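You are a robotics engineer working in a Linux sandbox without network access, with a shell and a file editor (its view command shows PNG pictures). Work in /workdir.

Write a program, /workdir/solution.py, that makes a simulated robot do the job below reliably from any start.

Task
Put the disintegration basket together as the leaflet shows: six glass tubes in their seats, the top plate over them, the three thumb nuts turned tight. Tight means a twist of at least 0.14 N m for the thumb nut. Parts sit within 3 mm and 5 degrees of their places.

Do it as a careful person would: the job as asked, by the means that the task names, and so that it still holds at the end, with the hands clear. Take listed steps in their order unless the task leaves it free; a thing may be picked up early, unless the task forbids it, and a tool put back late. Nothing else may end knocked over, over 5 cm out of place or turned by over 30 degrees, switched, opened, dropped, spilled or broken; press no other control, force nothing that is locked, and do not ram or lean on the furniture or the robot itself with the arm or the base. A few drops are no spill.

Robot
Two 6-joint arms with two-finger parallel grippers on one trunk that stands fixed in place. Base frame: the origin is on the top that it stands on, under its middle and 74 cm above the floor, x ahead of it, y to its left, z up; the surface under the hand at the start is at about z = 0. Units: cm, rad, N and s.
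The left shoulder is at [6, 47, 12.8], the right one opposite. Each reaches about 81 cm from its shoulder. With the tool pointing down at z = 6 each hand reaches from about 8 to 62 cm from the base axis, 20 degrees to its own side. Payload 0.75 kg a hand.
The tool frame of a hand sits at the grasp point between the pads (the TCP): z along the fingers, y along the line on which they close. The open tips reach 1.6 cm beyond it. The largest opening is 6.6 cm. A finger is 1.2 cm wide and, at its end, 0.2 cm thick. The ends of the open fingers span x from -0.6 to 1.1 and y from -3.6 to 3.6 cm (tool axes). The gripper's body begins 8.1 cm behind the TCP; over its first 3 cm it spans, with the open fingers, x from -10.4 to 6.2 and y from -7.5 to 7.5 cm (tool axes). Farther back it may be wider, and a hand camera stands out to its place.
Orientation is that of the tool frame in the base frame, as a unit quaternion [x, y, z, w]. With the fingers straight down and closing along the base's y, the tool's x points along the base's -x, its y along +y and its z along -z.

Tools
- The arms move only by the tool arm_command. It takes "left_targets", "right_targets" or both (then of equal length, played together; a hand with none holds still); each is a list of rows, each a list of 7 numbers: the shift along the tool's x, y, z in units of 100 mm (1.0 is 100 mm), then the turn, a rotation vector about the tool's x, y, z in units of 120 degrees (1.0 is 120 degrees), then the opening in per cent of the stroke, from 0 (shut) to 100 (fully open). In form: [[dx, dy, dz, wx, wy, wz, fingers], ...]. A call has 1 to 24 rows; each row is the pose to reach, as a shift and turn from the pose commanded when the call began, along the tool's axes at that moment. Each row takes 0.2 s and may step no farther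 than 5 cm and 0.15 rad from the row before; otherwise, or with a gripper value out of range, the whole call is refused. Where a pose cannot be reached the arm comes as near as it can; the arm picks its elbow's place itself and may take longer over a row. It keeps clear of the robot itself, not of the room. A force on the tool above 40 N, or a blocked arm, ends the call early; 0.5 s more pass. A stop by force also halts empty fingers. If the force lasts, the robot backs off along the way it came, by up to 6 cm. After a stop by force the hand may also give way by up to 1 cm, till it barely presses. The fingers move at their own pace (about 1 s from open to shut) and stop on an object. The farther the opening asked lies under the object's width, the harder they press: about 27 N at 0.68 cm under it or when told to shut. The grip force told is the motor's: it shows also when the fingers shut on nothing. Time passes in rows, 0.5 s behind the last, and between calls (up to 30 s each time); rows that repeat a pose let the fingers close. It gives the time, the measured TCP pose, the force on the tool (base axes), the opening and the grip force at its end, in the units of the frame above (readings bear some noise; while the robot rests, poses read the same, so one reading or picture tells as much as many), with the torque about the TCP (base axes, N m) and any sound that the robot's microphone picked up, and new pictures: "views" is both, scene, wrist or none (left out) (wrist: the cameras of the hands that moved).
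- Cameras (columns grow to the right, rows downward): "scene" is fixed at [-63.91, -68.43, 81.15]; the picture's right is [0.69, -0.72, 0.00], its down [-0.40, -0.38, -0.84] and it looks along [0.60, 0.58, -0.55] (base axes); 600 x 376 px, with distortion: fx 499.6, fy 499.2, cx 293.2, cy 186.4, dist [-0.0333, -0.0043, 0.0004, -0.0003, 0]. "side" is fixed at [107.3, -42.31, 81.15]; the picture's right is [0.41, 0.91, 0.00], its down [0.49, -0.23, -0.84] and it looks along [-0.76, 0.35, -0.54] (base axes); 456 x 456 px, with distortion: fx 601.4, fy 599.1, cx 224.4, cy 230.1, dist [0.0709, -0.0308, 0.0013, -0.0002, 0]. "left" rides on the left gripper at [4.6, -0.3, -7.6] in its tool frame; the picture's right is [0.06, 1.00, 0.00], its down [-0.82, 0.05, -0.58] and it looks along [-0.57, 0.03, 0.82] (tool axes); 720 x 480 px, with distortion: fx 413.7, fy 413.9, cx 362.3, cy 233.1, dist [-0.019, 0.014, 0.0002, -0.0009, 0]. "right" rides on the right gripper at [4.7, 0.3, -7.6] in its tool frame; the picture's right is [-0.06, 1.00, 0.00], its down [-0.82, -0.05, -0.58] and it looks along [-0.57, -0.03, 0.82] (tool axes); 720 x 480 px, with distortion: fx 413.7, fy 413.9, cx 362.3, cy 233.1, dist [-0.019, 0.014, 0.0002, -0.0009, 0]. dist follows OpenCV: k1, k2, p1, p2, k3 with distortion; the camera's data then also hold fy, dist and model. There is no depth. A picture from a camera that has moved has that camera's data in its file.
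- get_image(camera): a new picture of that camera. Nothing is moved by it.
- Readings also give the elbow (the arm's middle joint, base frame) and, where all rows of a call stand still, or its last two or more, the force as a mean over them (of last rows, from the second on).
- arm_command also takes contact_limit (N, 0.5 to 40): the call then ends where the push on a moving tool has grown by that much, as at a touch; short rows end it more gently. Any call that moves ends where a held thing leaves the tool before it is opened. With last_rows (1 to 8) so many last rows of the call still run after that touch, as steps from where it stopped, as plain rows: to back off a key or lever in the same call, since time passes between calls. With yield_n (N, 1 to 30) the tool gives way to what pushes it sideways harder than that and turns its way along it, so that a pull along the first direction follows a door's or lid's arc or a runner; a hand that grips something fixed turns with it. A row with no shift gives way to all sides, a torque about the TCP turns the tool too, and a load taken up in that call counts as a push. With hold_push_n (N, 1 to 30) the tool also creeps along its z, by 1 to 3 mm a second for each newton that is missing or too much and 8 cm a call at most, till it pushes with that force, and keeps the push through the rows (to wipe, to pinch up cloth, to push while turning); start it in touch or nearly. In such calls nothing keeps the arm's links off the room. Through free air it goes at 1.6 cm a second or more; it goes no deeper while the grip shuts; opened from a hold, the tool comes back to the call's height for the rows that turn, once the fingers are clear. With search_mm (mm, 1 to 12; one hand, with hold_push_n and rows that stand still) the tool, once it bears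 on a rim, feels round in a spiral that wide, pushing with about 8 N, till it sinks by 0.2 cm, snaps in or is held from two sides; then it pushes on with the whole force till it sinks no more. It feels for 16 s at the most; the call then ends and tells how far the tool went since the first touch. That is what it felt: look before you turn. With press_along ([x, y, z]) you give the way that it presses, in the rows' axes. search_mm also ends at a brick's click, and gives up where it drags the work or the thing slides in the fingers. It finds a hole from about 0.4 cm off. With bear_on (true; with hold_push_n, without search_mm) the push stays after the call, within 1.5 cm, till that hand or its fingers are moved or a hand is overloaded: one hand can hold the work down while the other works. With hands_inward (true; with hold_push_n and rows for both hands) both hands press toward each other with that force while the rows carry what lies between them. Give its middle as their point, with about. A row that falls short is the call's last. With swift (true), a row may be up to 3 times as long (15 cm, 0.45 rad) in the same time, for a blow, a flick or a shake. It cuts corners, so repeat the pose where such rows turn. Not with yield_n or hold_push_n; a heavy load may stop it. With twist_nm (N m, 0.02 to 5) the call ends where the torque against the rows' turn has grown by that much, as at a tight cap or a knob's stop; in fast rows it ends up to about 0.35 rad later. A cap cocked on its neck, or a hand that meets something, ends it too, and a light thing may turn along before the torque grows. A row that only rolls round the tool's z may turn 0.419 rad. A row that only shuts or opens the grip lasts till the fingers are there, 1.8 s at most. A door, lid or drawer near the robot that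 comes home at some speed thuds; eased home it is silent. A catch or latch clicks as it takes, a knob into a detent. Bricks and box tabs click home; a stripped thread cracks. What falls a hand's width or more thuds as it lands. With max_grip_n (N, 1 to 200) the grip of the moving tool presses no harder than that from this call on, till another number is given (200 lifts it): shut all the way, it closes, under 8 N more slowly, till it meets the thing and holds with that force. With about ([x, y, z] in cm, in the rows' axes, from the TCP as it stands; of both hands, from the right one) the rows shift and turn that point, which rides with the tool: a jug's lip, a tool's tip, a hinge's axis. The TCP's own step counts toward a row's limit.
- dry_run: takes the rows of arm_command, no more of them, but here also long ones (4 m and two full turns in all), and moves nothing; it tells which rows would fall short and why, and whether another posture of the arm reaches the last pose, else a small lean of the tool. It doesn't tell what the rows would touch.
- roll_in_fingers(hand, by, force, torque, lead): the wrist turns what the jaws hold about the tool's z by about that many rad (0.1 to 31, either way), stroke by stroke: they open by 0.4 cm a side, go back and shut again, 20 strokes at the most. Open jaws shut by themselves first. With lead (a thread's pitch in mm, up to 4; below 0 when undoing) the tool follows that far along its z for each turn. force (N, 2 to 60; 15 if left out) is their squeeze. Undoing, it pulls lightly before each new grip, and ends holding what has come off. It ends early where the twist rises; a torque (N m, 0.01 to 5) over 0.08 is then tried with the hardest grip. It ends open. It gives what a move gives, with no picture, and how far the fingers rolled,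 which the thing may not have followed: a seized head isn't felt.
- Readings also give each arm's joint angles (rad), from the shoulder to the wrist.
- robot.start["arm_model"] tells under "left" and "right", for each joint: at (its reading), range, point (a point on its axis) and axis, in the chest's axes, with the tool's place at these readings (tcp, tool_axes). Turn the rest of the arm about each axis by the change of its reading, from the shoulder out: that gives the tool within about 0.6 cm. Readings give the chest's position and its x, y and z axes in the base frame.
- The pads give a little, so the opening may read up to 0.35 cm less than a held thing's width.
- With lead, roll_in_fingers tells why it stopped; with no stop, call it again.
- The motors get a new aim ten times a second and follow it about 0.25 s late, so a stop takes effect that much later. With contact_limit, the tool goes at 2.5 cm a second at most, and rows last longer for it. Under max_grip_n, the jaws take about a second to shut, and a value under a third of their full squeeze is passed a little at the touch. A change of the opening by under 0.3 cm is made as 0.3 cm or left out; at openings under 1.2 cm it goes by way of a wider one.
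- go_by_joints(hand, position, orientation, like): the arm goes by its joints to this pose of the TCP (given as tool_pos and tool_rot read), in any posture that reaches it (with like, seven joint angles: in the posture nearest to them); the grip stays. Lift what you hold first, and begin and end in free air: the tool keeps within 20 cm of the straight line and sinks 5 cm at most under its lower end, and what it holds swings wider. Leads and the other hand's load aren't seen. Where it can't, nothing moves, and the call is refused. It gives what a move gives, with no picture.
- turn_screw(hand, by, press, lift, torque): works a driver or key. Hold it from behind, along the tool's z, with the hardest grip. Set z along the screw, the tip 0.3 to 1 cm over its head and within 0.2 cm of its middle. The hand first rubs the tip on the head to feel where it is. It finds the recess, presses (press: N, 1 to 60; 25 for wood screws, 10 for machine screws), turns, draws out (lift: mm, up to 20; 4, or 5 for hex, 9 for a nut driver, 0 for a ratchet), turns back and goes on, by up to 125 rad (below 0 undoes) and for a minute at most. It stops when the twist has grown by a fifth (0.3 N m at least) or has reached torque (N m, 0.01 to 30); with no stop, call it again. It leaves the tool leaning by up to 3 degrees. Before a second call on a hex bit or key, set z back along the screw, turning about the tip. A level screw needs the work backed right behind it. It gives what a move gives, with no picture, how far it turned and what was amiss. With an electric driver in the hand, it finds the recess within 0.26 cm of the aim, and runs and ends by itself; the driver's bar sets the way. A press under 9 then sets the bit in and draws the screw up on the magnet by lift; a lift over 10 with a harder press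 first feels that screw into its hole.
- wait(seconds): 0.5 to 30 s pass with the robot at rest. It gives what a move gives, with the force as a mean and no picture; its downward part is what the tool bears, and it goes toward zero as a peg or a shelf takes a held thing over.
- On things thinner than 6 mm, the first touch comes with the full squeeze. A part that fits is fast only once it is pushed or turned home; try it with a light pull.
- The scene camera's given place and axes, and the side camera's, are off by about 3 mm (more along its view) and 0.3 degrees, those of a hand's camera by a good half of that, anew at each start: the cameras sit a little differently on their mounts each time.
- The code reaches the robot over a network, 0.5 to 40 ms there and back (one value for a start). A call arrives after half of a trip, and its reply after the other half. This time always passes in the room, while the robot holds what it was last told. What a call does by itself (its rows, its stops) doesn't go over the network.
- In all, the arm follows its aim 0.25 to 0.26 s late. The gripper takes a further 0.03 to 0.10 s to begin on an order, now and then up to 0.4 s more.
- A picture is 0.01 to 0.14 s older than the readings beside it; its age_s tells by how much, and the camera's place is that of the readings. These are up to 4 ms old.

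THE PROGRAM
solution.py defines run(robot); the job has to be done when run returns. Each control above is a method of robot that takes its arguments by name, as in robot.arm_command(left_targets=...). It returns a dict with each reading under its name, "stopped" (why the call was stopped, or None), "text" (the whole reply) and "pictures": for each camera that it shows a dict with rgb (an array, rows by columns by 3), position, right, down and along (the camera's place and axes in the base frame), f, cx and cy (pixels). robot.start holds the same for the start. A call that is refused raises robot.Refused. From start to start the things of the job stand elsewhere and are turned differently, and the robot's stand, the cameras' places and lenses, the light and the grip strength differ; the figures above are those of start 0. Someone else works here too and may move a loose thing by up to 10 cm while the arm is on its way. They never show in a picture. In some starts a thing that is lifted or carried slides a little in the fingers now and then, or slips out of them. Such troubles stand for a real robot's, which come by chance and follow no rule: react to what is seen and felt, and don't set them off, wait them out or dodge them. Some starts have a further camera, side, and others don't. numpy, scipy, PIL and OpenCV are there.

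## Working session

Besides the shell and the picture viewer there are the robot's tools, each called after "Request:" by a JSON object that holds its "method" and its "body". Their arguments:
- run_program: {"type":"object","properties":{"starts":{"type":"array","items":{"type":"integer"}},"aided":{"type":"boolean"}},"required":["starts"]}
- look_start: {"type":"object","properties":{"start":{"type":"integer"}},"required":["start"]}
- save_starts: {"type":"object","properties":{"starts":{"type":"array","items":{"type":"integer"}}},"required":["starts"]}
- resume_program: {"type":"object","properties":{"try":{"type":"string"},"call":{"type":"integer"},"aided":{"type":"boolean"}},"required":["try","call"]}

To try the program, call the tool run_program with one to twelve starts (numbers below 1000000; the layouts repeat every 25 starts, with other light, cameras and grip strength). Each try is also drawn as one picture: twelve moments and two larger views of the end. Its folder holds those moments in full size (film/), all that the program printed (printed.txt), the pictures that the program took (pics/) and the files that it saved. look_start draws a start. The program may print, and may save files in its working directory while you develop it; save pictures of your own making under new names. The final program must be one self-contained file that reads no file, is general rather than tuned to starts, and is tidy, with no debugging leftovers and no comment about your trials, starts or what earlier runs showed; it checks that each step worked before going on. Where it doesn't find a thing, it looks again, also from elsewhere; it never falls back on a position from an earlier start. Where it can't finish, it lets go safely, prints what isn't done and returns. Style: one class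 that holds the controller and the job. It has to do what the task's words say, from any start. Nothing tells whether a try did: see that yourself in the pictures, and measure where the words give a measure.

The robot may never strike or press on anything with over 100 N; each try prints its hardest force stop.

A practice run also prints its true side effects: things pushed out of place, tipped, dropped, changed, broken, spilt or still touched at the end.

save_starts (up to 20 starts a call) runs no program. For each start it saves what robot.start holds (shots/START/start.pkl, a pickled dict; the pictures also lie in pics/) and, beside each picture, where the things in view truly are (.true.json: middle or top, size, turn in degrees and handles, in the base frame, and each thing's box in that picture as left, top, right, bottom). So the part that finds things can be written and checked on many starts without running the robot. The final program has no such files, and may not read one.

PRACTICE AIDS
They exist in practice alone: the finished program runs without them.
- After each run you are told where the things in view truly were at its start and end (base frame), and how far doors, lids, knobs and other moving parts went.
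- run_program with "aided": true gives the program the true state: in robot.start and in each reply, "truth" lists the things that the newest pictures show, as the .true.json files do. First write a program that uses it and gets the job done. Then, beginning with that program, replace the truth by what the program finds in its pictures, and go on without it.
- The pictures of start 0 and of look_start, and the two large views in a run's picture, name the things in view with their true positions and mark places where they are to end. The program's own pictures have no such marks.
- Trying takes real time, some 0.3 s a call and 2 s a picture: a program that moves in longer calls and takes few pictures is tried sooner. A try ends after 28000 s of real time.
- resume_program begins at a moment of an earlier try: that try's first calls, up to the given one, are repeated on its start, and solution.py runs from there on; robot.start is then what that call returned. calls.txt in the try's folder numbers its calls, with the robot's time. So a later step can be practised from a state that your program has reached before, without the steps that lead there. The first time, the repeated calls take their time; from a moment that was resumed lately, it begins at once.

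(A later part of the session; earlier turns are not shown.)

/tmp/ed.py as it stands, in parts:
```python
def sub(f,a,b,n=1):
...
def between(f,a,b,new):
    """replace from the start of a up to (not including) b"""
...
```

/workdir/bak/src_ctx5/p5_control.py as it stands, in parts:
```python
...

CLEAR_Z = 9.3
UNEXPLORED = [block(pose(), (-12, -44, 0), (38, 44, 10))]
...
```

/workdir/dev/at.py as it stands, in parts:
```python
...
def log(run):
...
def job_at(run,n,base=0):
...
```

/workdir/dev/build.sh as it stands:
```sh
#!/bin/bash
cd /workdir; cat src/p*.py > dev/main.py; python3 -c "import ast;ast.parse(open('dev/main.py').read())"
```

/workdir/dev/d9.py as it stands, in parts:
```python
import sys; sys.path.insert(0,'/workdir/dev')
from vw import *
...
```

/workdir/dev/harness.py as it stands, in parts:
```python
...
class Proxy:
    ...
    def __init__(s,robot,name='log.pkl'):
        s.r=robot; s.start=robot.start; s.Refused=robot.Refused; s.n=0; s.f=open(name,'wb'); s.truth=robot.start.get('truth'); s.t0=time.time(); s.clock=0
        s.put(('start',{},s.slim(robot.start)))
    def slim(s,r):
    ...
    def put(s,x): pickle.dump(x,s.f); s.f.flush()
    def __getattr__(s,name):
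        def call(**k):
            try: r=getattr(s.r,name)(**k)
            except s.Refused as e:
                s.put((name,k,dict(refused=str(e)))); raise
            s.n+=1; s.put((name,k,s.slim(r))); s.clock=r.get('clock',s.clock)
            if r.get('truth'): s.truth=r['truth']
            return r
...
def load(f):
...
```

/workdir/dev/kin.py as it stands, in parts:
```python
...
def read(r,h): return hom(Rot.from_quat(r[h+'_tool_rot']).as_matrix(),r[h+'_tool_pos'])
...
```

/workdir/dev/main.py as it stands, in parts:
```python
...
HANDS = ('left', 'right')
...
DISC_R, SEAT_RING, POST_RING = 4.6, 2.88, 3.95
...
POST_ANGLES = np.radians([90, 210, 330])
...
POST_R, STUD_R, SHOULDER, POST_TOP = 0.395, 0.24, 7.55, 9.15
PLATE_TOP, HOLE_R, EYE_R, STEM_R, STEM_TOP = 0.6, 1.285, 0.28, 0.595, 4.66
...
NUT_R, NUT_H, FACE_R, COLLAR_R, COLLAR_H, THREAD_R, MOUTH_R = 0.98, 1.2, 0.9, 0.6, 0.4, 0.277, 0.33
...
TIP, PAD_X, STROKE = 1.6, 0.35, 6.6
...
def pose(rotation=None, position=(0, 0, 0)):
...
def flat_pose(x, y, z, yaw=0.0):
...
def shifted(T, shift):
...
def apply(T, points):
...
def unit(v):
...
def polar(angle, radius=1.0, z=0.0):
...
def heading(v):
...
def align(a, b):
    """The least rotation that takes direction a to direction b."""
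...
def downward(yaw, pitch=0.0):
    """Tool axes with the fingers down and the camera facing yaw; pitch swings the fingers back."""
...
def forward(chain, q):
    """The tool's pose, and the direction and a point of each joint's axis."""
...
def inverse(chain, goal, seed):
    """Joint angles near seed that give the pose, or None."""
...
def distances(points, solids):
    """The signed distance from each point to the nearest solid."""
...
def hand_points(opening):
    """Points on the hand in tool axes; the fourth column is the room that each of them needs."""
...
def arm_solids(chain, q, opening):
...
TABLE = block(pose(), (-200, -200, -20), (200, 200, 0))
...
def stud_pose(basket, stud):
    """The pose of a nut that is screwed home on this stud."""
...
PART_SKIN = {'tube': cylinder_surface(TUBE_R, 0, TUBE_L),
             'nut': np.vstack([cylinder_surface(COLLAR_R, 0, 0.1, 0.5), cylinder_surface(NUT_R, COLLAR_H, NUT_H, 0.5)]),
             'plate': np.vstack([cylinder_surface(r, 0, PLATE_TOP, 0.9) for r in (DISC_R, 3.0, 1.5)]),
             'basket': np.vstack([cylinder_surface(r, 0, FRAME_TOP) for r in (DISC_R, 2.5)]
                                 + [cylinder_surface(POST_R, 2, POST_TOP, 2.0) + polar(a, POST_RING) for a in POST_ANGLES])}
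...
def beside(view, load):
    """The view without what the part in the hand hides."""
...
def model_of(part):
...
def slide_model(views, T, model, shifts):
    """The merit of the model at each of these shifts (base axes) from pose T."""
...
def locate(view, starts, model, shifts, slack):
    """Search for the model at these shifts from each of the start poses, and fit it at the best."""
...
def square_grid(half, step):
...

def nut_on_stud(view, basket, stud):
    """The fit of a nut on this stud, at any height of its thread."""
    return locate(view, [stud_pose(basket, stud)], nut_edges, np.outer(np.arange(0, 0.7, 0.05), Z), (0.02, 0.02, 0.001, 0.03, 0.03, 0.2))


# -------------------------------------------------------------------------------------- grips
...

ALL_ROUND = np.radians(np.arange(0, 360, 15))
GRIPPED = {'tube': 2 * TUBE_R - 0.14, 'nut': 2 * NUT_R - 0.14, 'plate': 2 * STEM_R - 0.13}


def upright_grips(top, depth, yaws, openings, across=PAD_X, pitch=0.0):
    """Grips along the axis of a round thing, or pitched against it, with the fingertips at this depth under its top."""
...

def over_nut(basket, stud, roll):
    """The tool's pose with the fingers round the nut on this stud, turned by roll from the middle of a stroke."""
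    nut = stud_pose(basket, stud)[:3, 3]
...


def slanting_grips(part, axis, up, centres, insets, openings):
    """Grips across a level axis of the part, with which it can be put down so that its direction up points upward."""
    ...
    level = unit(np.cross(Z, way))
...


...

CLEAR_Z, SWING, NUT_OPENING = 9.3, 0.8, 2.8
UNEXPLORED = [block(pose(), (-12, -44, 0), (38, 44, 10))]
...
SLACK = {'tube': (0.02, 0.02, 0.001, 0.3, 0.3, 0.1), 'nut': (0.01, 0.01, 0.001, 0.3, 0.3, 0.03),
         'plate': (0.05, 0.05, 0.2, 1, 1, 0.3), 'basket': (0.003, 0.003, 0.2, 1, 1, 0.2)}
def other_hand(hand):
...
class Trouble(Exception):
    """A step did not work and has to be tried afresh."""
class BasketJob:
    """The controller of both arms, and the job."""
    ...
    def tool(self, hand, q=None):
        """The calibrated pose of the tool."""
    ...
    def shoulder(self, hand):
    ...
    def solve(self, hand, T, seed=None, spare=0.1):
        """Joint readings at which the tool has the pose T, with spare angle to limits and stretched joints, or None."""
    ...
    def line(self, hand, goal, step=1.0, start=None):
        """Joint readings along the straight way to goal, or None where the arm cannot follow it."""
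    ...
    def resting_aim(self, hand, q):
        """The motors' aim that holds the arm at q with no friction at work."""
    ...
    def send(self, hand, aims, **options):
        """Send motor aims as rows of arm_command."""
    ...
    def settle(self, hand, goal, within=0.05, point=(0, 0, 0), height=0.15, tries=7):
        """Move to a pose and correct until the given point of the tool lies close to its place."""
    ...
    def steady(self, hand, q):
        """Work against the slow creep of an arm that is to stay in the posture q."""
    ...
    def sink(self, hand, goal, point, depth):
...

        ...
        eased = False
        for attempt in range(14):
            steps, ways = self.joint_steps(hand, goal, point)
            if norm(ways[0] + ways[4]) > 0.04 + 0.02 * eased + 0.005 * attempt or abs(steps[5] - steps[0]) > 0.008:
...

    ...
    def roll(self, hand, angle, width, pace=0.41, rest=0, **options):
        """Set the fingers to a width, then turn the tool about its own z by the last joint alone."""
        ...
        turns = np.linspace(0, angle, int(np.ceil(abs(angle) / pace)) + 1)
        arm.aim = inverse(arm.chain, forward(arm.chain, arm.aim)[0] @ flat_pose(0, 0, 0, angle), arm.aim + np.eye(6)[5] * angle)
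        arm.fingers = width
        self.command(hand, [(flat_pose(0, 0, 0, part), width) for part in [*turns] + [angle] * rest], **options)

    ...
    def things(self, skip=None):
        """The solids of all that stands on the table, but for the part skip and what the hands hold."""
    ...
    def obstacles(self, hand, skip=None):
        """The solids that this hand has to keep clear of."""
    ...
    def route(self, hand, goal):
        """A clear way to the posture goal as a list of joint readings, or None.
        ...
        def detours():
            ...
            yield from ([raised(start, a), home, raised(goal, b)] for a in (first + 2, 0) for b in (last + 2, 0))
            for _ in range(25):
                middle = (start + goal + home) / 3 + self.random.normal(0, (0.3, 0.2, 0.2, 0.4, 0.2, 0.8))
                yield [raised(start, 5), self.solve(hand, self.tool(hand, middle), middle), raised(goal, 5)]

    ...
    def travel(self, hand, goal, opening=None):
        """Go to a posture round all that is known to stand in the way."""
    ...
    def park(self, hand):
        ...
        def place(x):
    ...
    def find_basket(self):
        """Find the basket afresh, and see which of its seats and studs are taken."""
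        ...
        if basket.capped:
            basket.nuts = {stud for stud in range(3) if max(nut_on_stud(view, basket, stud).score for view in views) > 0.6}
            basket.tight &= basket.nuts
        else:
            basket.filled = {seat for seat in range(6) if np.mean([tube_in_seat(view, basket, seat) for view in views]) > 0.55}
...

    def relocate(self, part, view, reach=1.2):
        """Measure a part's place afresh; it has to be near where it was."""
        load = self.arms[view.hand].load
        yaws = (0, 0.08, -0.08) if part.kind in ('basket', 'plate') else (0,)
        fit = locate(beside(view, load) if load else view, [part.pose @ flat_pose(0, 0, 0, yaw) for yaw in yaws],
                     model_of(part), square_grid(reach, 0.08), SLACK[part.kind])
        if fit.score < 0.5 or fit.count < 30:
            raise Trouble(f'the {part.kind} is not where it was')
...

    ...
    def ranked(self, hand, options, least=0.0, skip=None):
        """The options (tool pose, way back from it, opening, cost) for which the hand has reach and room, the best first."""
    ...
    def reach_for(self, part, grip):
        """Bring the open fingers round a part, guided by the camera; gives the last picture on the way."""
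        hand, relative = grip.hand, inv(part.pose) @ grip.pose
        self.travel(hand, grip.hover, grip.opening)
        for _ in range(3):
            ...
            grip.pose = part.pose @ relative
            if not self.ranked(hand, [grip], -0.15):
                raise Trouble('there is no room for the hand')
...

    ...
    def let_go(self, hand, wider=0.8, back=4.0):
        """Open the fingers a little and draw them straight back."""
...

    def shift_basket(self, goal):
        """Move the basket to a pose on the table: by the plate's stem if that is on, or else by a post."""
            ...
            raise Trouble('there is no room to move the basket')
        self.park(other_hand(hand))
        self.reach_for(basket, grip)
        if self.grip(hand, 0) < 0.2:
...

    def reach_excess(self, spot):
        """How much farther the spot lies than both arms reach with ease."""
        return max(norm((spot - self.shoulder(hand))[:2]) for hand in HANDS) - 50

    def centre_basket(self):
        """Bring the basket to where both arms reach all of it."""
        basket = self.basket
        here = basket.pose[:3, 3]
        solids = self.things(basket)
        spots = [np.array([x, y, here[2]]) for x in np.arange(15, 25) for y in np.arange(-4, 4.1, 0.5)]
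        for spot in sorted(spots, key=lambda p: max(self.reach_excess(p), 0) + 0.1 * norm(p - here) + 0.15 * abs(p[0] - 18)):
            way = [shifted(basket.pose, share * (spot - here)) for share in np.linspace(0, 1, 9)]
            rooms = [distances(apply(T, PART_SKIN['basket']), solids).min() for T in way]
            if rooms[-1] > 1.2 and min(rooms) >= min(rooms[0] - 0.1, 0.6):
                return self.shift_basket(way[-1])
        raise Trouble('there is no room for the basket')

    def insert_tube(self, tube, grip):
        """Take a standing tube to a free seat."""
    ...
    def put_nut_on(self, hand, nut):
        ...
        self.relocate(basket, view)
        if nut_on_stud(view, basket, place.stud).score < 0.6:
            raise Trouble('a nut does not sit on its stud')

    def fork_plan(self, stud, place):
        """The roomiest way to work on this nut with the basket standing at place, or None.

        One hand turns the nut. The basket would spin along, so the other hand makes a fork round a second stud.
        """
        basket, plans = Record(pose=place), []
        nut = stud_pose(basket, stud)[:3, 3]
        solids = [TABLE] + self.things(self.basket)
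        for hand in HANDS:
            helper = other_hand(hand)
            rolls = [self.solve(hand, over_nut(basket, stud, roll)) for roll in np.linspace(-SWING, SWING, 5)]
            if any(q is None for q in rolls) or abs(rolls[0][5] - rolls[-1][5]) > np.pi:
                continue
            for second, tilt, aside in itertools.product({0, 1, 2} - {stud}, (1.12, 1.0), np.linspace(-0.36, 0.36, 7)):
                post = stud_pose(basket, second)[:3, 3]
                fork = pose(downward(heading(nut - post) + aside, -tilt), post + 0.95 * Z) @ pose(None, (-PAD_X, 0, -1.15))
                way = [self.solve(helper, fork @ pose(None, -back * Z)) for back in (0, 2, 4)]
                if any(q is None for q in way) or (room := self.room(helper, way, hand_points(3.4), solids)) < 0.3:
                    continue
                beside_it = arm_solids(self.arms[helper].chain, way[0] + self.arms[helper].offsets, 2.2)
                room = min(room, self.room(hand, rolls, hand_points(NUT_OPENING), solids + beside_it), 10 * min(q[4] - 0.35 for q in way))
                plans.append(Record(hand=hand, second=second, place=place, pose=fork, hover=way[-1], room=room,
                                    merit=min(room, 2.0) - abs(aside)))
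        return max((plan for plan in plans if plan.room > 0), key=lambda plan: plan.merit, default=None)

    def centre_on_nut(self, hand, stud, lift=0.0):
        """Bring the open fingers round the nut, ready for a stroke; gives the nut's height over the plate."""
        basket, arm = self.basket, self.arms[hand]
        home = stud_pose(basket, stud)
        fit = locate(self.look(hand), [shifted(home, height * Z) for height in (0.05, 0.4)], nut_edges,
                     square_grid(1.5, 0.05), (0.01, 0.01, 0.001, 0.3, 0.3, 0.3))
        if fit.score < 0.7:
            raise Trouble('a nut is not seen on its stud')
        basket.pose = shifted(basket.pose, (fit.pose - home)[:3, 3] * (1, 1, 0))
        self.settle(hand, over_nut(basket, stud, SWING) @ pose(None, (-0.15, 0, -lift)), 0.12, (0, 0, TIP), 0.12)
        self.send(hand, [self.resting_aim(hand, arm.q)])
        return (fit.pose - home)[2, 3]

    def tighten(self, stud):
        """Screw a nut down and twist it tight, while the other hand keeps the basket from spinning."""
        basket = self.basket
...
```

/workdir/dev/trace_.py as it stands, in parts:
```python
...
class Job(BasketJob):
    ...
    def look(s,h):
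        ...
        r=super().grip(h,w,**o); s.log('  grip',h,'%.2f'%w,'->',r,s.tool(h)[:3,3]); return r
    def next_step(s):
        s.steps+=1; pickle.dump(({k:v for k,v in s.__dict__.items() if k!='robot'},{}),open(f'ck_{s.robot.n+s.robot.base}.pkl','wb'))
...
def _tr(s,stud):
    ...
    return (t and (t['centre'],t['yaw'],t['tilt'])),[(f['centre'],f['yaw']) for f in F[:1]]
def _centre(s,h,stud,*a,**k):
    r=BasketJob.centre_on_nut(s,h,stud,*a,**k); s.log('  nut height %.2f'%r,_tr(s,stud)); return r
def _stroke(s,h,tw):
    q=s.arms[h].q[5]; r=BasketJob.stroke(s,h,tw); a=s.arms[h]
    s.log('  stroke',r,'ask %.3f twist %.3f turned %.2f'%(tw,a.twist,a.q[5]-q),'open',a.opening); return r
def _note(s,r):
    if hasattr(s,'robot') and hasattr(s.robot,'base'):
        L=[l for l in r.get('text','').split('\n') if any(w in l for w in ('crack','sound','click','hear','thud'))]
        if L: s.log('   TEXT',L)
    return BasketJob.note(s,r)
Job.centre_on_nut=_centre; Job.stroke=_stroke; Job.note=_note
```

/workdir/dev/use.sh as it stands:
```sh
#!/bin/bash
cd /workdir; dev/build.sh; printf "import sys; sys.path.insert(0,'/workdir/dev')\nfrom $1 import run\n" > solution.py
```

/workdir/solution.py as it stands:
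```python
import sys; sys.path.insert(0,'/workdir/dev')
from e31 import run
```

```bash
cd /workdir; cp -r src bak/src_ctx7; cat dev/ed.py; cat > /tmp/ed1.py <<'E'
import sys; sys.path.insert(0,'/workdir/dev')
from ed import *
# route is repeatable
sub('p5',"""            for _ in range(25):
                middle = (start + goal + home) / 3 + self.random.normal(0, (0.3, 0.2, 0.2, 0.4, 0.2, 0.8))
""","""            for aside in np.random.default_rng(self.setbacks).normal(0, (0.3, 0.2, 0.2, 0.4, 0.2, 0.8), (30, 6)):
                middle = (start + goal + home) / 3 + aside
""")
sub('p5',"""        arm.aim = inverse(arm.chain, forward(arm.chain, arm.aim)[0] @ flat_pose(0, 0, 0, angle), arm.aim + np.eye(6)[5] * angle)
""","""        seed = arm.aim + np.eye(6)[5] * angle * (arm.chain.axes[5] @ arm.chain.tool[:3, 2])
        arm.aim = inverse(arm.chain, forward(arm.chain, arm.aim)[0] @ flat_pose(0, 0, 0, angle), seed)
""")
sub('p6',"""        fit = locate(beside(view, load) if load else view, [part.pose @ flat_pose(0, 0, 0, yaw) for yaw in yaws],
                     model_of(part), square_grid(reach, 0.08), SLACK[part.kind])
""","""        shifts, sight = square_grid(reach, 0.08), unit((view.pose - part.pose)[:3, 3])
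        if part.kind == 'nut' and sight[2] < 0.6:
            shifts = shifts @ align(Z, sight).T
        fit = locate(beside(view, load) if load else view, [part.pose @ flat_pose(0, 0, 0, yaw) for yaw in yaws],
                     model_of(part), shifts, SLACK[part.kind])
""")
sub('p6','''"""Measure a part's place afresh; it has to be near where it was."""''','''"""Measure a part's place afresh; it has to be near where it was. A flat view cannot tell how far off a nut is."""''')
sub('p6',"""            basket.nuts = {stud for stud in range(3) if max(nut_on_stud(view, basket, stud).score for view in views) > 0.6}
            basket.tight &= basket.nuts
""","""            for stud in {0, 1, 2} - basket.tight:
                seen = {nut_on_stud(view, basket, stud) for view in views} - {None}
                if seen:
                    basket.nuts = basket.nuts | {stud} if any(seen) else basket.nuts - {stud}
""")
between('p4','def nut_on_stud',None,'''def nut_on_stud(view, basket, stud):
    """Whether the view shows a nut on this stud, at any height of its thread; None if the stud is out of sight."""
    fit = locate(view, [stud_pose(basket, stud)], nut_edges, np.outer(np.arange(0, 0.7, 0.05), Z), (0.02, 0.02, 0.001, 0.03, 0.03, 0.2))
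    return fit.score > 0.66 if fit.count >= 30 else None
''')
sub('p7',"""        hand, relative = grip.hand, inv(part.pose) @ grip.pose
""","""        hand, planned, relative = grip.hand, grip.pose, inv(part.pose) @ grip.pose
""")
sub('p7',"if not self.ranked(hand, [grip], -0.15):","if norm((grip.pose - planned)[:2, 3]) > 0.3 and not self.ranked(hand, [grip], -0.15):")
sub('p7',"for attempt in range(14):\n            self.settle(hand, goal(place, entry + 0.5)","for attempt in range(5 if load.kind == 'nut' else 12):\n            self.settle(hand, goal(place, entry + 0.5)")
between('p7','    def shift_basket','        self.park(other_hand(hand))\n        self.reach_for(basket','''    def basket_grip(self, goals):
        """A grip with which the basket can be moved to one of these poses, the first that there is room for, and that pose.

        It is held by the plate's stem if that is on, or else by a post.
        """
        basket = self.basket
        if basket.capped:
            grips = upright_grips(shifted(basket.pose, (SHOULDER + STEM_TOP) * Z), 2.2, ALL_ROUND, [2.8], 0.1)
        else:
            grips = [grip for a in POST_ANGLES for depth in ([0.75] if basket.filled else [3.5]) for grip in upright_grips(
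                basket.pose @ flat_pose(*polar(a, POST_RING, POST_TOP), a), depth, np.pi / 2 + np.radians([0, 25, 155, 180, 205, 335]), [2.4])]
        grips = sorted((grip for hand in HANDS for grip in self.ranked(hand, grips)), key=lambda grip: grip.cost)
        for goal, grip in itertools.product(goals, grips):
            path = self.line(grip.hand, goal @ inv(basket.pose) @ grip.pose, start=grip.q)
            if (path and abs(path[-1][5]) < 2.8 and self.room(grip.hand, path, hand_points(2.8), self.obstacles(grip.hand, basket)) > 0.3
                    and self.route(grip.hand, grip.hover) is not None):
                return grip, goal
        raise Trouble('there is no room to move the basket')

    def shift_basket(self, goals):
        """Move the basket to one of these poses on the table; only the bare frame is lifted for that."""
        basket = self.basket
        for hand in HANDS:
            self.park(hand)
        grip, goal = self.basket_grip(goals)
        hand, motion, lift = grip.hand, goal @ inv(basket.pose), 0.5 * Z * (not basket.filled)
''')
sub('p7',"        self.park(other_hand(hand))\n        self.reach_for(basket","        self.reach_for(basket")
between('p8','    def reach_excess','    def insert_tube','''    def reach_excess(self, spot):
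        """How far the spot lies outside the zone in which both arms work with ease."""
        return max(13.5 - spot[0], *(norm((spot - self.shoulder(hand))[:2]) - 50 for hand in HANDS))

    def centre_basket(self):
        """Bring the basket to where both arms reach all of it."""
        basket = self.basket
        here, solids, goals = basket.pose[:3, 3], self.things(basket), []
        spots = [np.array([x, y, here[2]]) for x in np.arange(15, 25) for y in np.arange(-4, 4.1, 0.5)]
        for spot in sorted(spots, key=lambda p: max(self.reach_excess(p), 0) + 0.1 * norm(p - here) + 0.15 * abs(p[0] - 18)):
            way = [shifted(basket.pose, share * (spot - here)) for share in np.linspace(0, 1, 9)]
            rooms = [distances(apply(T, PART_SKIN['basket']), solids).min() for T in way]
            if rooms[-1] > 1.2 and min(rooms) >= min(rooms[0] - 0.1, 0.6):
                goals.append(way[-1])
        self.shift_basket(goals[:8])

''')
sub('p8',"if nut_on_stud(view, basket, place.stud).score < 0.6:","if not nut_on_stud(view, basket, place.stud):")
between('p8','    def fork_plan','    def next_step','''    def fork_plan(self, stud, place):
        """The roomiest way to work on this nut with the basket standing at place, or None.

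        One hand turns the nut. The basket would spin along, so the other hand makes a fork round a second stud.
        """
        basket, plans = Record(pose=place), []
        nut = stud_pose(basket, stud)[:3, 3]
        solids = [TABLE] + self.things(self.basket)
        for hand in HANDS:
            helper, arm = other_hand(hand), self.arms[hand]
            rolls = [self.solve(hand, over_nut(basket, stud, roll)) for roll in np.linspace(-SWING, SWING, 5)]
            above = self.solve(hand, shifted(over_nut(basket, stud), 3.5 * Z))
            if any(q is None for q in rolls + [above]) or abs(rolls[0][5] - rolls[-1][5]) > np.pi:
                continue
            waiting = arm_solids(arm.chain, rolls[-1] + arm.offsets, NUT_OPENING)
            for second, tilt, aside in itertools.product({0, 1, 2} - {stud}, (1.12, 1.0), np.linspace(-0.36, 0.36, 7)):
                post = stud_pose(basket, second)[:3, 3]
                way = heading(nut - post) + aside
                fork = pose(downward(way, -tilt), post + polar(way, 0.4, 0.95)) @ pose(None, (-PAD_X, 0, -1.15))
                path = [self.solve(helper, fork @ pose(None, -back * Z)) for back in (0, 2.2, 4.4)]
                if any(q is None for q in path) or (room := self.room(helper, path, hand_points(3.4), solids + waiting)) < 0.3:
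                    continue
                forking = arm_solids(self.arms[helper].chain, path[0] + self.arms[helper].offsets, 2.2)
                room = min(room, self.room(hand, rolls, hand_points(NUT_OPENING), solids + forking), 10 * min(q[4] - 0.35 for q in path))
                plans.append(Record(hand=hand, above=above, place=place, second=second, post=post, fork=fork, path=path, room=room,
                                    merit=min(room, 2.0) - abs(aside)))
        return max((plan for plan in plans if plan.room > 0), key=lambda plan: plan.merit, default=None)

    def see_nut(self, hand, stud):
        """Measure the nut under the fingers, and the basket's turn about it; gives the nut's height over the plate."""
        basket, view = self.basket, self.look(hand)
        seated = stud_pose(basket, stud)
        fit = locate(view, [shifted(seated, height * Z) for height in (0.05, 0.4)], nut_edges,
                     square_grid(1.5, 0.05), (0.01, 0.01, 0.001, 0.3, 0.3, 0.3))
        if fit.score < 0.7:
            raise Trouble('a nut is not seen on its stud')
        poses = [flat_pose(*fit.pose[:2, 3], seated[2, 3], yaw) @ shifted(basket.pose, -seated[:3, 3])
                 for yaw in np.radians(np.arange(-30, 31, 2))]
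        basket.pose = max(poses, key=lambda T: slide_model([view], T, model_of(basket), square_grid(0.16, 0.08)).max())
        return (fit.pose - seated)[2, 3]

    def tighten(self, stud):
        """Screw a nut down and twist it tight, while the other hand keeps the basket from spinning."""
        basket = self.basket
        plan = self.fork_plan(stud, basket.pose)
        if plan is None or plan.room < 0.8:
            plans = [(plan.merit - 0.2 * abs(yaw), plan.place) for yaw in np.radians(np.arange(-170, 171, 10))
                     if (plan := self.fork_plan(stud, basket.pose @ flat_pose(0, 0, 0, yaw)))]
            if not plans or self.reach_excess(basket.pose[:3, 3]) > 2.5:
                return self.centre_basket()
            self.shift_basket([place for _, place in sorted(plans, key=lambda pair: -pair[0])])
            plan = self.fork_plan(stud, basket.pose)
            if plan is None:
                raise Trouble('there is no room for both hands')
        hand, helper = plan.hand, other_hand(plan.hand)
        self.park(helper)
        self.travel(hand, plan.above, NUT_OPENING)
        for lift in (1.8, 0):
            self.see_nut(hand, stud)
            self.settle(hand, shifted(over_nut(basket, stud), lift * Z), 0.12, (0, 0, TIP), 0.12)
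        self.travel(helper, plan.path[-1], 3.4)
        self.settle(helper, plan.fork @ pose(None, -3.3 * Z), 0.15, (0, 0, TIP))
        self.settle(helper, plan.fork, 0.1, (0, 0, TIP), 0.1)
        self.grip(helper, 2 * (NUT_R if plan.second in basket.nuts else STUD_R) + 0.25)
        self.screw(hand, stud, plan)
        basket.tight.add(stud)
        for arm in (helper, hand):
            self.let_go(arm, 1.0, 4.5)
            self.park(arm)
        self.find_basket()

    def stroke(self, hand, angle, twist):
        """Grip the nut, turn it and let it go; gives 'stopped' if the twist grew by so much, or else 'hard' or 'easy'."""
        arm = self.arms[hand]
        try:
            self.roll(hand, angle, 0, 0.27, 2, twist_nm=twist)
        except Trouble as stop:
            self.grip(hand, NUT_OPENING)
            if 'torque' not in str(stop) and 'left the tool' not in str(stop):
                raise
            return 'stopped' if 'torque' in str(stop) else 'hard'
        easy = arm.twist < 0.125 and abs(arm.opening - GRIPPED['nut']) < 0.25
        self.roll(hand, -angle, NUT_OPENING)
        return 'easy' if easy else 'hard'

    def screw(self, hand, stud, plan):
        """Turn the nut until it is down and has twice stopped the hand by its twist.

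        The fingers draw the basket along, so they return to their first place as far as the nut allows.
        """
        basket, arm = self.basket, self.arms[hand]
        self.see_nut(hand, stud)
        start, felt, hard, stops = over_nut(basket, stud), 'easy', 0, 0
        for count in range(60):
            if felt != 'easy' or count % 3 == 0:
                self.steady(other_hand(hand), plan.path[0])
                height = self.see_nut(hand, stud)
                off = (inv(start) @ over_nut(basket, stud))
                nut = apply(inv(start), stud_pose(basket, stud)[:3, 3])[:2]
                self.settle(hand, start @ flat_pose(*(nut - np.clip(nut, (0.05, -0.25), (0.4, 0.25))), 0), 0.12, (0, 0, TIP), 0.12)
                self.send(hand, [self.resting_aim(hand, arm.q)])
                stops += felt == 'stopped' and height < 0.25
                if stops == 2:
                    return
                if norm(stud_pose(basket, plan.second)[:2, 3] - plan.post[:2]) > 1.2:
                    raise Trouble('the basket has slipped out of the fork')
            felt = self.stroke(hand, 0.9 if felt != 'easy' or height < 0.13 else 2 * SWING, np.clip(0.23 - 0.015 * hard, 0.16, 0.2))
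            hard += felt != 'easy'
            if hard > 10:
                break
        raise Trouble('a nut does not come tight')

''')
sub('p8',"                off = (inv(start) @ over_nut(basket, stud))\n","")
between('p4z','def over_nut','def slanting_grips','''def over_nut(basket, stud, roll=SWING):
    """The tool's pose with the fingers round the nut on this stud, turned by roll from the middle of a stroke."""
    nut = stud_pose(basket, stud)[:3, 3]
    return pose(downward(heading(nut - basket.pose[:3, 3]) + roll), nut + (0.5 + TIP) * Z) @ pose(None, -0.15 * X)


''')
sub('p4z',"ALL_ROUND = np.radians(np.arange(0, 360, 15))\n","ALL_ROUND = np.radians(np.arange(0, 360, 15))\nSWING, NUT_OPENING = 0.8, 2.8\n")
sub('p5',"CLEAR_Z, SWING, NUT_OPENING = 9.3, 0.8, 2.8","CLEAR_Z = 9.3")
E
python3 /tmp/ed1.py
python3 - <<'E'
import re
s=open('/workdir/dev/trace_.py').read()
a=s.index('def _centre'); b=s.index('def _note')
s=s[:a]+'''def _centre(s,h,stud,*a,**k):
    r=BasketJob.see_nut(s,h,stud,*a,**k); s.log('  nut height %.2f'%r,'yaw %.0f'%np.degrees(heading(s.basket.pose[:3,0])),_tr(s,stud)); return r
def _stroke(s,h,an,tw):
    n=s.robot.n; r=BasketJob.stroke(s,h,an,tw)
    if r!='easy':
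        x=[x for x in s.robot.recent if 'twist_nm' in x[0]][-1][1]
        s.log('  stroke',r,'ask %.3f angle %.1f'%(tw,an),'twist %.3f'%x[h+'_ft_torque'][2],'open',x[h+'_opening'],(x['stopped'] or '')[:70])
    return r
'''+s[b:]
s=s.replace('Job.centre_on_nut=_centre','Job.see_nut=_centre')
open('/workdir/dev/trace_.py','w').write(s)
s=open('/workdir/dev/harness.py').read()
s=s.replace("s.n+=1; s.put(","s.recent=s.recent[-5:]+[(k,s.slim(r))]; s.n+=1; s.put(").replace("s.t0=time.time(); s.clock=0","s.t0=time.time(); s.clock=0; s.recent=[]")
open('/workdir/dev/harness.py','w').write(s)
E
dev/build.sh; cd dev; python3 -c "import trace_"; cat > d11.py <<'E'
from at import *
import time
for run,n in (('034_start0',809),('034_start14',676),('034_start14',1514),('034_start18',658),('034_start10',839),('034_start1',472),('034_start22',700)):
    j=job_at(run,n); b=j.basket; st=min(b.nuts-b.tight,default=0); t=time.time()
    p=j.fork_plan(st,b.pose); 
    P=[j.fork_plan(st,b.pose@flat_pose(0,0,0,y)) for y in np.radians(np.arange(-170,171,10))]
    print(run,n,b.pose[:2,3],'%.1f'%j.reach_excess(b.pose[:3,3]),p and '%.1f'%p.room,' '.join('-' if p is None else p.hand[0]+'%.1f'%p.room for p in P),'%.0fs'%(time.time()-t))
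E
python3 d11.py
```

```text
def sub(f,a,b,n=1):
    f=f if '/' in f else __import__('glob').glob('/workdir/src/'+f+'_*.py')[0]
    s=open(f).read(); assert s.count(a)>=1,(f,a); assert n==0 or s.count(a)==1,('many',f,a); open(f,'w').write(s.replace(a,b))
def between(f,a,b,new):
    """replace from the start of a up to (not including) b"""
    f=f if '/' in f else __import__('glob').glob('/workdir/src/'+f+'_*.py')[0]
    s=open(f).read(); assert s.count(a)==1,(f,a,s.count(a)); i=s.index(a); k=s.index(b,i+len(a)) if b else len(s); open(f,'w').write(s[:i]+new+s[k:])
034_start0 809 [17.85  1.56] -0.0 0.8 l2.0 - - - - - - - r0.6 r0.8 r1.0 r0.8 r0.4 r0.4 r0.3 r0.7 l0.7 l0.8 - - - - - - - - r2.0 r2.1 r2.1 r2.2 r2.0 r1.3 l0.9 l1.9 l2.0 3s
034_start14 676 [18.39  1.67] 0.2 0.8 l2.0 - - - - - - - - r0.6 r0.8 r1.0 l1.1 r0.8 r0.9 r1.0 l1.0 l0.8 - - - - - - - - r2.0 r2.1 r2.1 r2.2 r2.3 r1.8 l0.7 l1.7 l1.8 2s
034_start14 1514 [18.67  6.77] 5.2 None r2.0 l0.6 - - - - - - - - - r2.0 r2.1 r2.1 r2.2 r2.2 r2.2 - l0.2 l0.8 l1.7 l2.0 - - - - - - - - - - l2.2 l2.2 l2.0 2s
034_start18 658 [12.91 -7.98] 5.4 None - - - - - - - - - - - - - - r1.8 - - - l2.0 l2.2 l2.2 l2.2 l2.2 l2.1 - - - - - - - - - - - 2s
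034_start10 839 [ 8.19 -3.5 ] 5.3 None - - - - - - - - - - - - - - - - - - - - - - - - - - - - - l0.9 l1.8 l1.9 l1.6 - - 3s
034_start1 472 [18.1   1.75] 0.2 None - - - - - - - - - l0.9 l0.7 r0.6 r0.5 - - - - - - - - - - - r2.0 r2.1 r2.1 r2.2 r2.0 r1.6 l0.9 l2.0 l2.1 l1.9 l2.0 2s
034_start22 700 [17.85  1.7 ] 0.1 2.1 r1.0 r0.7 r0.5 r0.4 r0.3 r0.6 l0.6 l0.6 - - - - - - - - r2.0 r2.1 r2.1 r2.2 r2.0 r1.6 l0.6 l1.7 l1.7 l2.1 l2.0 - - - - - - - r0.6 3s
```

```bash
cd /workdir; cat > /tmp/ed2.py <<'E'
import sys; sys.path.insert(0,'/workdir/dev')
from ed import *
sub('p8',"plan.room < 0.8:","plan.room < 1.5:")
between('p8','    def screw','    def next_step','''    def screw(self, hand, stud, plan):
        """Turn the nut until it is down and has twice stopped the hand by its twist.

        The fingers draw the basket along, so they return to their first place as far as the nut allows.
        """
        basket, arm = self.basket, self.arms[hand]
        height = self.see_nut(hand, stud)
        start, felt, hard, stops = over_nut(basket, stud), 'easy', 0, 0
        for _ in range(30):
            if norm(stud_pose(basket, plan.second)[:2, 3] - plan.post[:2]) > 1.2:
                raise Trouble('the basket has slipped out of the fork')
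            self.steady(other_hand(hand), plan.path[0])
            nut = apply(inv(start), stud_pose(basket, stud)[:3, 3])[:2]
            self.settle(hand, start @ flat_pose(*(nut - np.clip(nut, (0.05, -0.25), (0.4, 0.25))), 0), 0.12, (0, 0, TIP), 0.12)
            self.send(hand, [self.resting_aim(hand, arm.q)])
            angle = 2 * SWING if felt == 'easy' and height > 0.13 else 0.9
            for _ in range(3):
                felt = self.stroke(hand, angle, np.clip(0.23 - 0.015 * hard, 0.16, 0.2))
                if felt != 'easy':
                    break
            height = self.see_nut(hand, stud)
            hard, stops = hard + (felt != 'easy'), stops + (felt == 'stopped' and height < 0.25)
            if stops == 2:
                return
            if hard > 10:
                break
        raise Trouble('a nut does not come tight')

''')
E
python3 /tmp/ed2.py; echo "/workdir/runs/034_start13/ck_$(ls runs/034_start13/ | grep -o 'ck_[0-9]*' | cut -c4- | sort -n | tr '\n' ' ')"; grep STEP runs/034_start13/trace.txt | tail -12; grep STEP runs/034_start18/trace.txt | sed -n 8,12p;  grep STEP runs/034_start10/trace.txt | sed -n 10,18p; grep STEP runs/034_start0/trace.txt | sed -n 10,14p; dev/use.sh e31
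```

```text
/workdir/runs/034_start13/ck_76 103 138 166 202 258 297 332 376 538 628 652 676 727 975 1027 1124 1176 
[297 351s] STEP 7 [0, 2, 3, 4, 5] False set() set() cpu 24
[332 390s] STEP 8 [0, 1, 2, 3, 4, 5] False set() set() cpu 25
[376 438s] STEP 9 [0, 1, 2, 3, 4, 5] True set() set() cpu 25
[538 592s] STEP 10 [0, 1, 2, 3, 4, 5] True {1} set() cpu 32
[628 735s] STEP 11 [0, 1, 2, 3, 4, 5] True set() set() cpu 41
[652 780s] STEP 12 [0, 1, 2, 3, 4, 5] True set() set() cpu 46
[676 822s] STEP 13 [0, 1, 2, 3, 4, 5] True set() set() cpu 48
[727 881s] STEP 14 [0, 1, 2, 3, 4, 5] True {0} set() cpu 50
[975 1271s] STEP 15 [0, 1, 2, 3, 4, 5] True {0} set() cpu 61
[1027 1350s] STEP 16 [0, 1, 2, 3, 4, 5] True {0, 1} {0} cpu 63
[1124 1500s] STEP 17 [0, 1, 2, 3, 4, 5] True {0} {0} cpu 71
[1176 1551s] STEP 18 [0, 1, 2, 3, 4, 5] True {0, 2} {0} cpu 72
[333 398s] STEP 8 [0, 2, 3, 4, 5] False set() set() cpu 27
[387 452s] STEP 9 [0, 1, 2, 3, 4, 5] False set() set() cpu 28
[434 500s] STEP 10 [0, 1, 2, 3, 4, 5] True set() set() cpu 29
[466 534s] STEP 11 [0, 1, 2, 3, 4, 5] True {0} set() cpu 30
[658 847s] STEP 12 [0, 1, 2, 3, 4, 5] True {1} set() cpu 48
[439 549s] STEP 10 [0, 1, 2, 3, 4, 5] False set() set() cpu 40
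[472 586s] STEP 11 [0, 1, 2, 3, 4, 5] True set() set() cpu 41
[543 688s] STEP 12 [0, 1, 2, 3, 4, 5] True set() set() cpu 49
[575 724s] STEP 13 [0, 1, 2, 3, 4, 5] True {0} set() cpu 50
[743 1002s] STEP 14 [0, 1, 2, 3, 4, 5] True {1} set() cpu 67
[799 1084s] STEP 15 [0, 1, 2, 3, 4, 5] True {1} {1} cpu 68
[839 1126s] STEP 16 [0, 1, 2, 3, 4, 5] True {0, 1} {1} cpu 69
[889 1199s] STEP 17 [0, 1, 2, 3, 4, 5] True {0, 1} {1} cpu 78
[509 568s] STEP 10 [0, 1, 2, 3, 4, 5] True set() set() cpu 34
[542 602s] STEP 11 [0, 1, 2, 3, 4, 5] True {1} set() cpu 35
[686 828s] STEP 12 [0, 1, 2, 3, 4, 5] True {1} {1} cpu 40
[709 865s] STEP 13 [0, 1, 2, 3, 4, 5] True {1} {1} cpu 43
[780 968s] STEP 14 [0, 1, 2, 3, 4, 5] True {1} {1} cpu 51
```

Request:
{"method": "run_program", "body": {"starts": [13,18,0,10], "aided": true}}

```text
start 13: the program ran to its end; ended at 1488 s after 1091 calls; force stops 0; side effects: none; picture: runs/035_start13/film.png
truly, at the start (base frame, cm): basket frame middle [19.7, -2.7, 4.6], turned -165.0 degrees; basket tube middle [3.2, 31.0, 3.9], turned -141.0 degrees; basket tube middle [10.7, 12.5, 3.9], turned 58.0 degrees; basket tube middle [18.6, 17.8, 4.7], turned 126.0 degrees; basket tube middle [18.6, 29.3, 4.7], turned -90.0 degrees; basket tube middle [20.6, 34.4, 3.9], turned -120.0 degrees; basket tube middle [21.3, 13.3, 3.9], turned -164.0 degrees; basket top plate middle [10.9, -18.8, 3.2], turned 177.0 degrees; thumb nut middle [8.2, -33.8, 1.4], turned -69.0 degrees; thumb nut middle [17.8, -35.2, 1.4], turned 57.0 degrees; thumb nut middle [14.4, -26.8, 1.4], turned -134.0 degrees; basket leaflet middle [41.6, -3.2, 13.3], turned -96.0 degrees; basket tube holder middle [15.0, 23.5, 1.0], turned -90.0 degrees; top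 plate holder middle [14.0, -26.4, 0.4], turned -89.0 degrees
truly, at the end (base frame, cm): basket frame middle [17.1, 1.7, 4.6], turned -17.0 degrees; basket tube middle [15.0, -0.4, 4.3], turned 93.0 degrees; basket tube middle [14.3, 2.5, 4.3], turned -42.0 degrees; basket tube middle [17.7, -1.2, 4.3], turned -105.0 degrees; basket tube middle [19.2, 3.6, 4.3], turned 97.0 degrees; basket tube middle [19.8, 0.8, 4.3], turned -52.0 degrees; basket tube middle [16.4, 4.5, 4.3], turned 81.0 degrees; basket top plate middle [17.1, 1.7, 9.9], turned -17.0 degrees; thumb nut middle [19.8, -1.2, 8.8], turned -77.0 degrees; thumb nut middle [27.1, 23.0, 1.0], turned -162.0 degrees; thumb nut middle [18.2, 5.4, 8.8], turned -9.0 degrees; basket tube holder middle [14.9, 23.6, 1.0], turned -90.0 degrees; top plate holder middle [14.0, -26.4, 0.4], turned -89.0 degrees; basket leaflet middle [41.6, -3.2, 13.3], turned -96.0 degrees
Looking again: there is no room for both hands
Looking again: there is no room for both hands
Looking again: stopped in row 11 (right hand): the held thing left the tool; the commanded pose is now the measured one
Looking again: there is no room for both hands
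END (6, True, {0, 1}, {0, 1}) troubles 5 calls 1091 sim 1488 real 1891 cpu 74

start 18: the program ran to its end; ended at 1340 s after 1190 calls; force stops 0; side effects: none; picture: runs/035_start18/film.png
truly, at the start (base frame, cm): basket frame middle [20.6, -0.5, 4.6], turned -14.0 degrees; basket tube middle [13.4, 34.4, 3.9], turned 34.0 degrees; basket tube middle [20.2, 24.0, 4.7], turned -152.0 degrees; basket tube middle [16.6, 15.2, 4.7], turned -173.0 degrees; basket tube middle [29.9, 21.3, 1.2], turned -90.0 degrees; basket tube middle [8.2, 24.9, 1.3], turned -86.0 degrees; basket tube middle [23.8, 13.0, 3.9], turned -53.0 degrees; basket top plate middle [23.0, -19.0, 3.2], turned 58.0 degrees; thumb nut middle [10.1, -31.0, 0.6], turned -5.0 degrees; thumb nut middle [21.6, -36.5, 0.6], turned 63.0 degrees; thumb nut middle [23.8, -30.4, 1.4], turned -140.0 degrees; basket leaflet middle [43.0, 6.1, 13.3], turned -92.0 degrees; basket tube holder middle [20.0, 23.5, 1.0], turned -90.0 degrees; top plate holder middle [21.2, -24.7, 0.4], turned -88.0 degrees
truly, at the end (base frame, cm): basket frame middle [20.1, -1.2, 4.6], turned -15.0 degrees; basket tube middle [19.3, 1.6, 4.3], turned -30.0 degrees; basket tube middle [18.0, -3.3, 4.3], turned 73.0 degrees; basket tube middle [22.8, -2.0, 4.3], turned 142.0 degrees; basket tube middle [17.3, -0.5, 4.3], turned -115.0 degrees; basket tube middle [22.1, 0.8, 4.3], turned -169.0 degrees; basket tube middle [20.8, -4.0, 4.3], turned -135.0 degrees; basket top plate middle [20.1, -1.2, 9.9], turned 105.0 degrees; thumb nut middle [10.1, -31.0, 0.6], turned -5.0 degrees; thumb nut middle [21.6, -36.5, 0.6], turned 63.0 degrees; thumb nut middle [16.3, -2.3, 9.0], turned -170.0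 degrees; basket leaflet middle [43.0, 6.1, 13.3], turned -92.0 degrees; basket tube holder middle [20.0, 23.5, 1.0], turned -90.0 degrees; top plate holder middle [21.2, -24.7, 0.4], turned -88.0 degrees
Looking again: the tube does not go into its place
Looking again: a tube does not stand in its seat
Looking again: the tube is not where it was
Looking again: the nut does not go into its place
END (6, True, {0}, set()) troubles 5 calls 1190 sim 1340 real 1359 cpu 73

start 0: the program ran to its end; ended at 2333 s after 1812 calls; force stops 0; side effects: none; picture: runs/035_start0/film.png
truly, at the start (base frame, cm): basket frame middle [18.9, 6.1, 4.6], turned 51.0 degrees; basket tube middle [10.4, 35.1, 3.9], turned -117.0 degrees; basket tube middle [17.6, 31.0, 4.7], turned 21.0 degrees; basket tube middle [19.8, 24.6, 4.7], turned -4.0 degrees; basket tube middle [23.9, 25.4, 4.7], turned -173.0 degrees; basket tube middle [16.6, 14.1, 1.8], turned 180.0 degrees; basket tube middle [14.8, 23.9, 4.7], turned 28.0 degrees; basket top plate middle [24.5, -13.9, 3.2], turned 163.0 degrees; thumb nut middle [8.4, -31.9, 0.6], turned 158.0 degrees; thumb nut middle [22.5, -31.0, 1.0], turned 174.0 degrees; thumb nut middle [15.5, -21.3, 1.4], turned -13.0 degrees; basket leaflet middle [49.1, -0.2, 13.3], turned -101.0 degrees; top plate holder middle [20.0, -20.5, 0.4], turned -90.0 degrees; basket tube holder middle [20.0, 28.5, 1.0], turned -90.0 degrees
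truly, at the end (base frame, cm): basket frame middle [19.4, 4.4, 4.6], turned 76.0 degrees; basket tube middle [18.7, 1.6, 4.3], turned 149.0 degrees; basket tube middle [17.6, 31.0, 4.7], turned 21.0 degrees; basket tube middle [17.4, 6.4, 4.3], turned -76.0 degrees; basket tube middle [22.2, 5.2, 4.3], turned 134.0 degrees; basket tube middle [16.7, 3.6, 4.3], turned 9.0 degrees; basket tube middle [21.5, 2.4, 4.3], turned -41.0 degrees; basket top plate middle [19.4, 4.4, 9.9], turned -164.0 degrees; thumb nut middle [20.5, 0.6, 8.8], turned 141.0 degrees; thumb nut middle [22.2, 7.2, 8.8], turned -76.0 degrees; thumb nut middle [15.6, 5.3, 8.8], turned -152.0 degrees; top plate holder middle [20.0, -20.5, 0.4], turned -90.0 degrees; basket tube holder middle [20.0, 28.5, 1.0], turned -90.0 degrees; basket leaflet middle [49.1, -0.2, 13.3], turned -101.0 degrees
Looking again: the tube does not go into its place
Looking again: a nut was not found
Looking again: the nut does not go into its place
Looking again: the nut does not go into its place
END (6, True, {0, 1, 2}, {0, 1}) troubles 5 calls 1812 sim 2333 real 2872 cpu 126

start 10: the program ran to its end; ended at 1424 s after 1012 calls; force stops 0; side effects: none; picture: runs/035_start10/film.png
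truly, at the start (base frame, cm): basket frame middle [24.9, -6.5, 4.6], turned -12.0 degrees; basket tube middle [8.1, 31.9, 3.9], turned -178.0 degrees; basket tube middle [15.7, 8.1, 3.9], turned 142.0 degrees; basket tube middle [28.9, 32.1, 1.3], turned -9.0 degrees; basket tube middle [23.6, 25.1, 4.7], turned -93.0 degrees; basket tube middle [21.9, 17.3, 4.7], turned -85.0 degrees; basket tube middle [25.2, 8.3, 3.9], turned -36.0 degrees; basket top plate middle [24.5, -19.4, 3.1], turned -103.0 degrees; thumb nut middle [18.4, -37.7, 1.0], turned -154.0 degrees; thumb nut middle [18.7, -41.2, 0.6], turned -6.0 degrees; thumb nut middle [35.3, -36.0, 0.6], turned -137.0 degrees; basket leaflet middle [44.0, -10.9, 13.3], turned -95.0 degrees; basket tube holder middle [19.7, 19.5, 1.0], turned -93.0 degrees; top plate holder middle [19.4, -25.7, 0.4], turned -68.0 degrees
truly, at the end (base frame, cm): basket frame middle [18.4, 2.0, 4.6], turned -153.0 degrees; basket tube middle [18.5, 4.9, 4.3], turned 49.0 degrees; basket tube middle [20.9, 3.3, 4.3], turned 39.0 degrees; basket tube middle [18.2, -0.9, 4.3], turned 74.0 degrees; basket tube middle [16.0, 3.6, 4.3], turned 179.0 degrees; basket tube middle [20.8, 0.4, 4.3], turned 117.0 degrees; basket tube middle [15.8, 0.7, 4.3], turned -95.0 degrees; basket top plate middle [18.4, 2.0, 9.9], turned 87.0 degrees; thumb nut middle [18.4, -37.7, 1.0], turned -154.0 degrees; thumb nut middle [20.5, 5.4, 8.8], turned 161.0 degrees; thumb nut middle [20.2, -1.5, 8.8], turned 20.0 degrees; top plate holder middle [19.4, -25.7, 0.4], turned -68.0 degrees; basket tube holder middle [19.7, 19.5, 1.0], turned -93.0 degrees; basket leaflet middle [44.0, -10.9, 13.3], turned -95.0 degrees
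Looking again: the fingers missed the nut
Looking again: a nut was not found
Looking again: a nut was not found
Looking again: a nut was not found
END (6, True, {0, 2}, {0, 2}) troubles 5 calls 1012 sim 1424 real 1844 cpu 72
```

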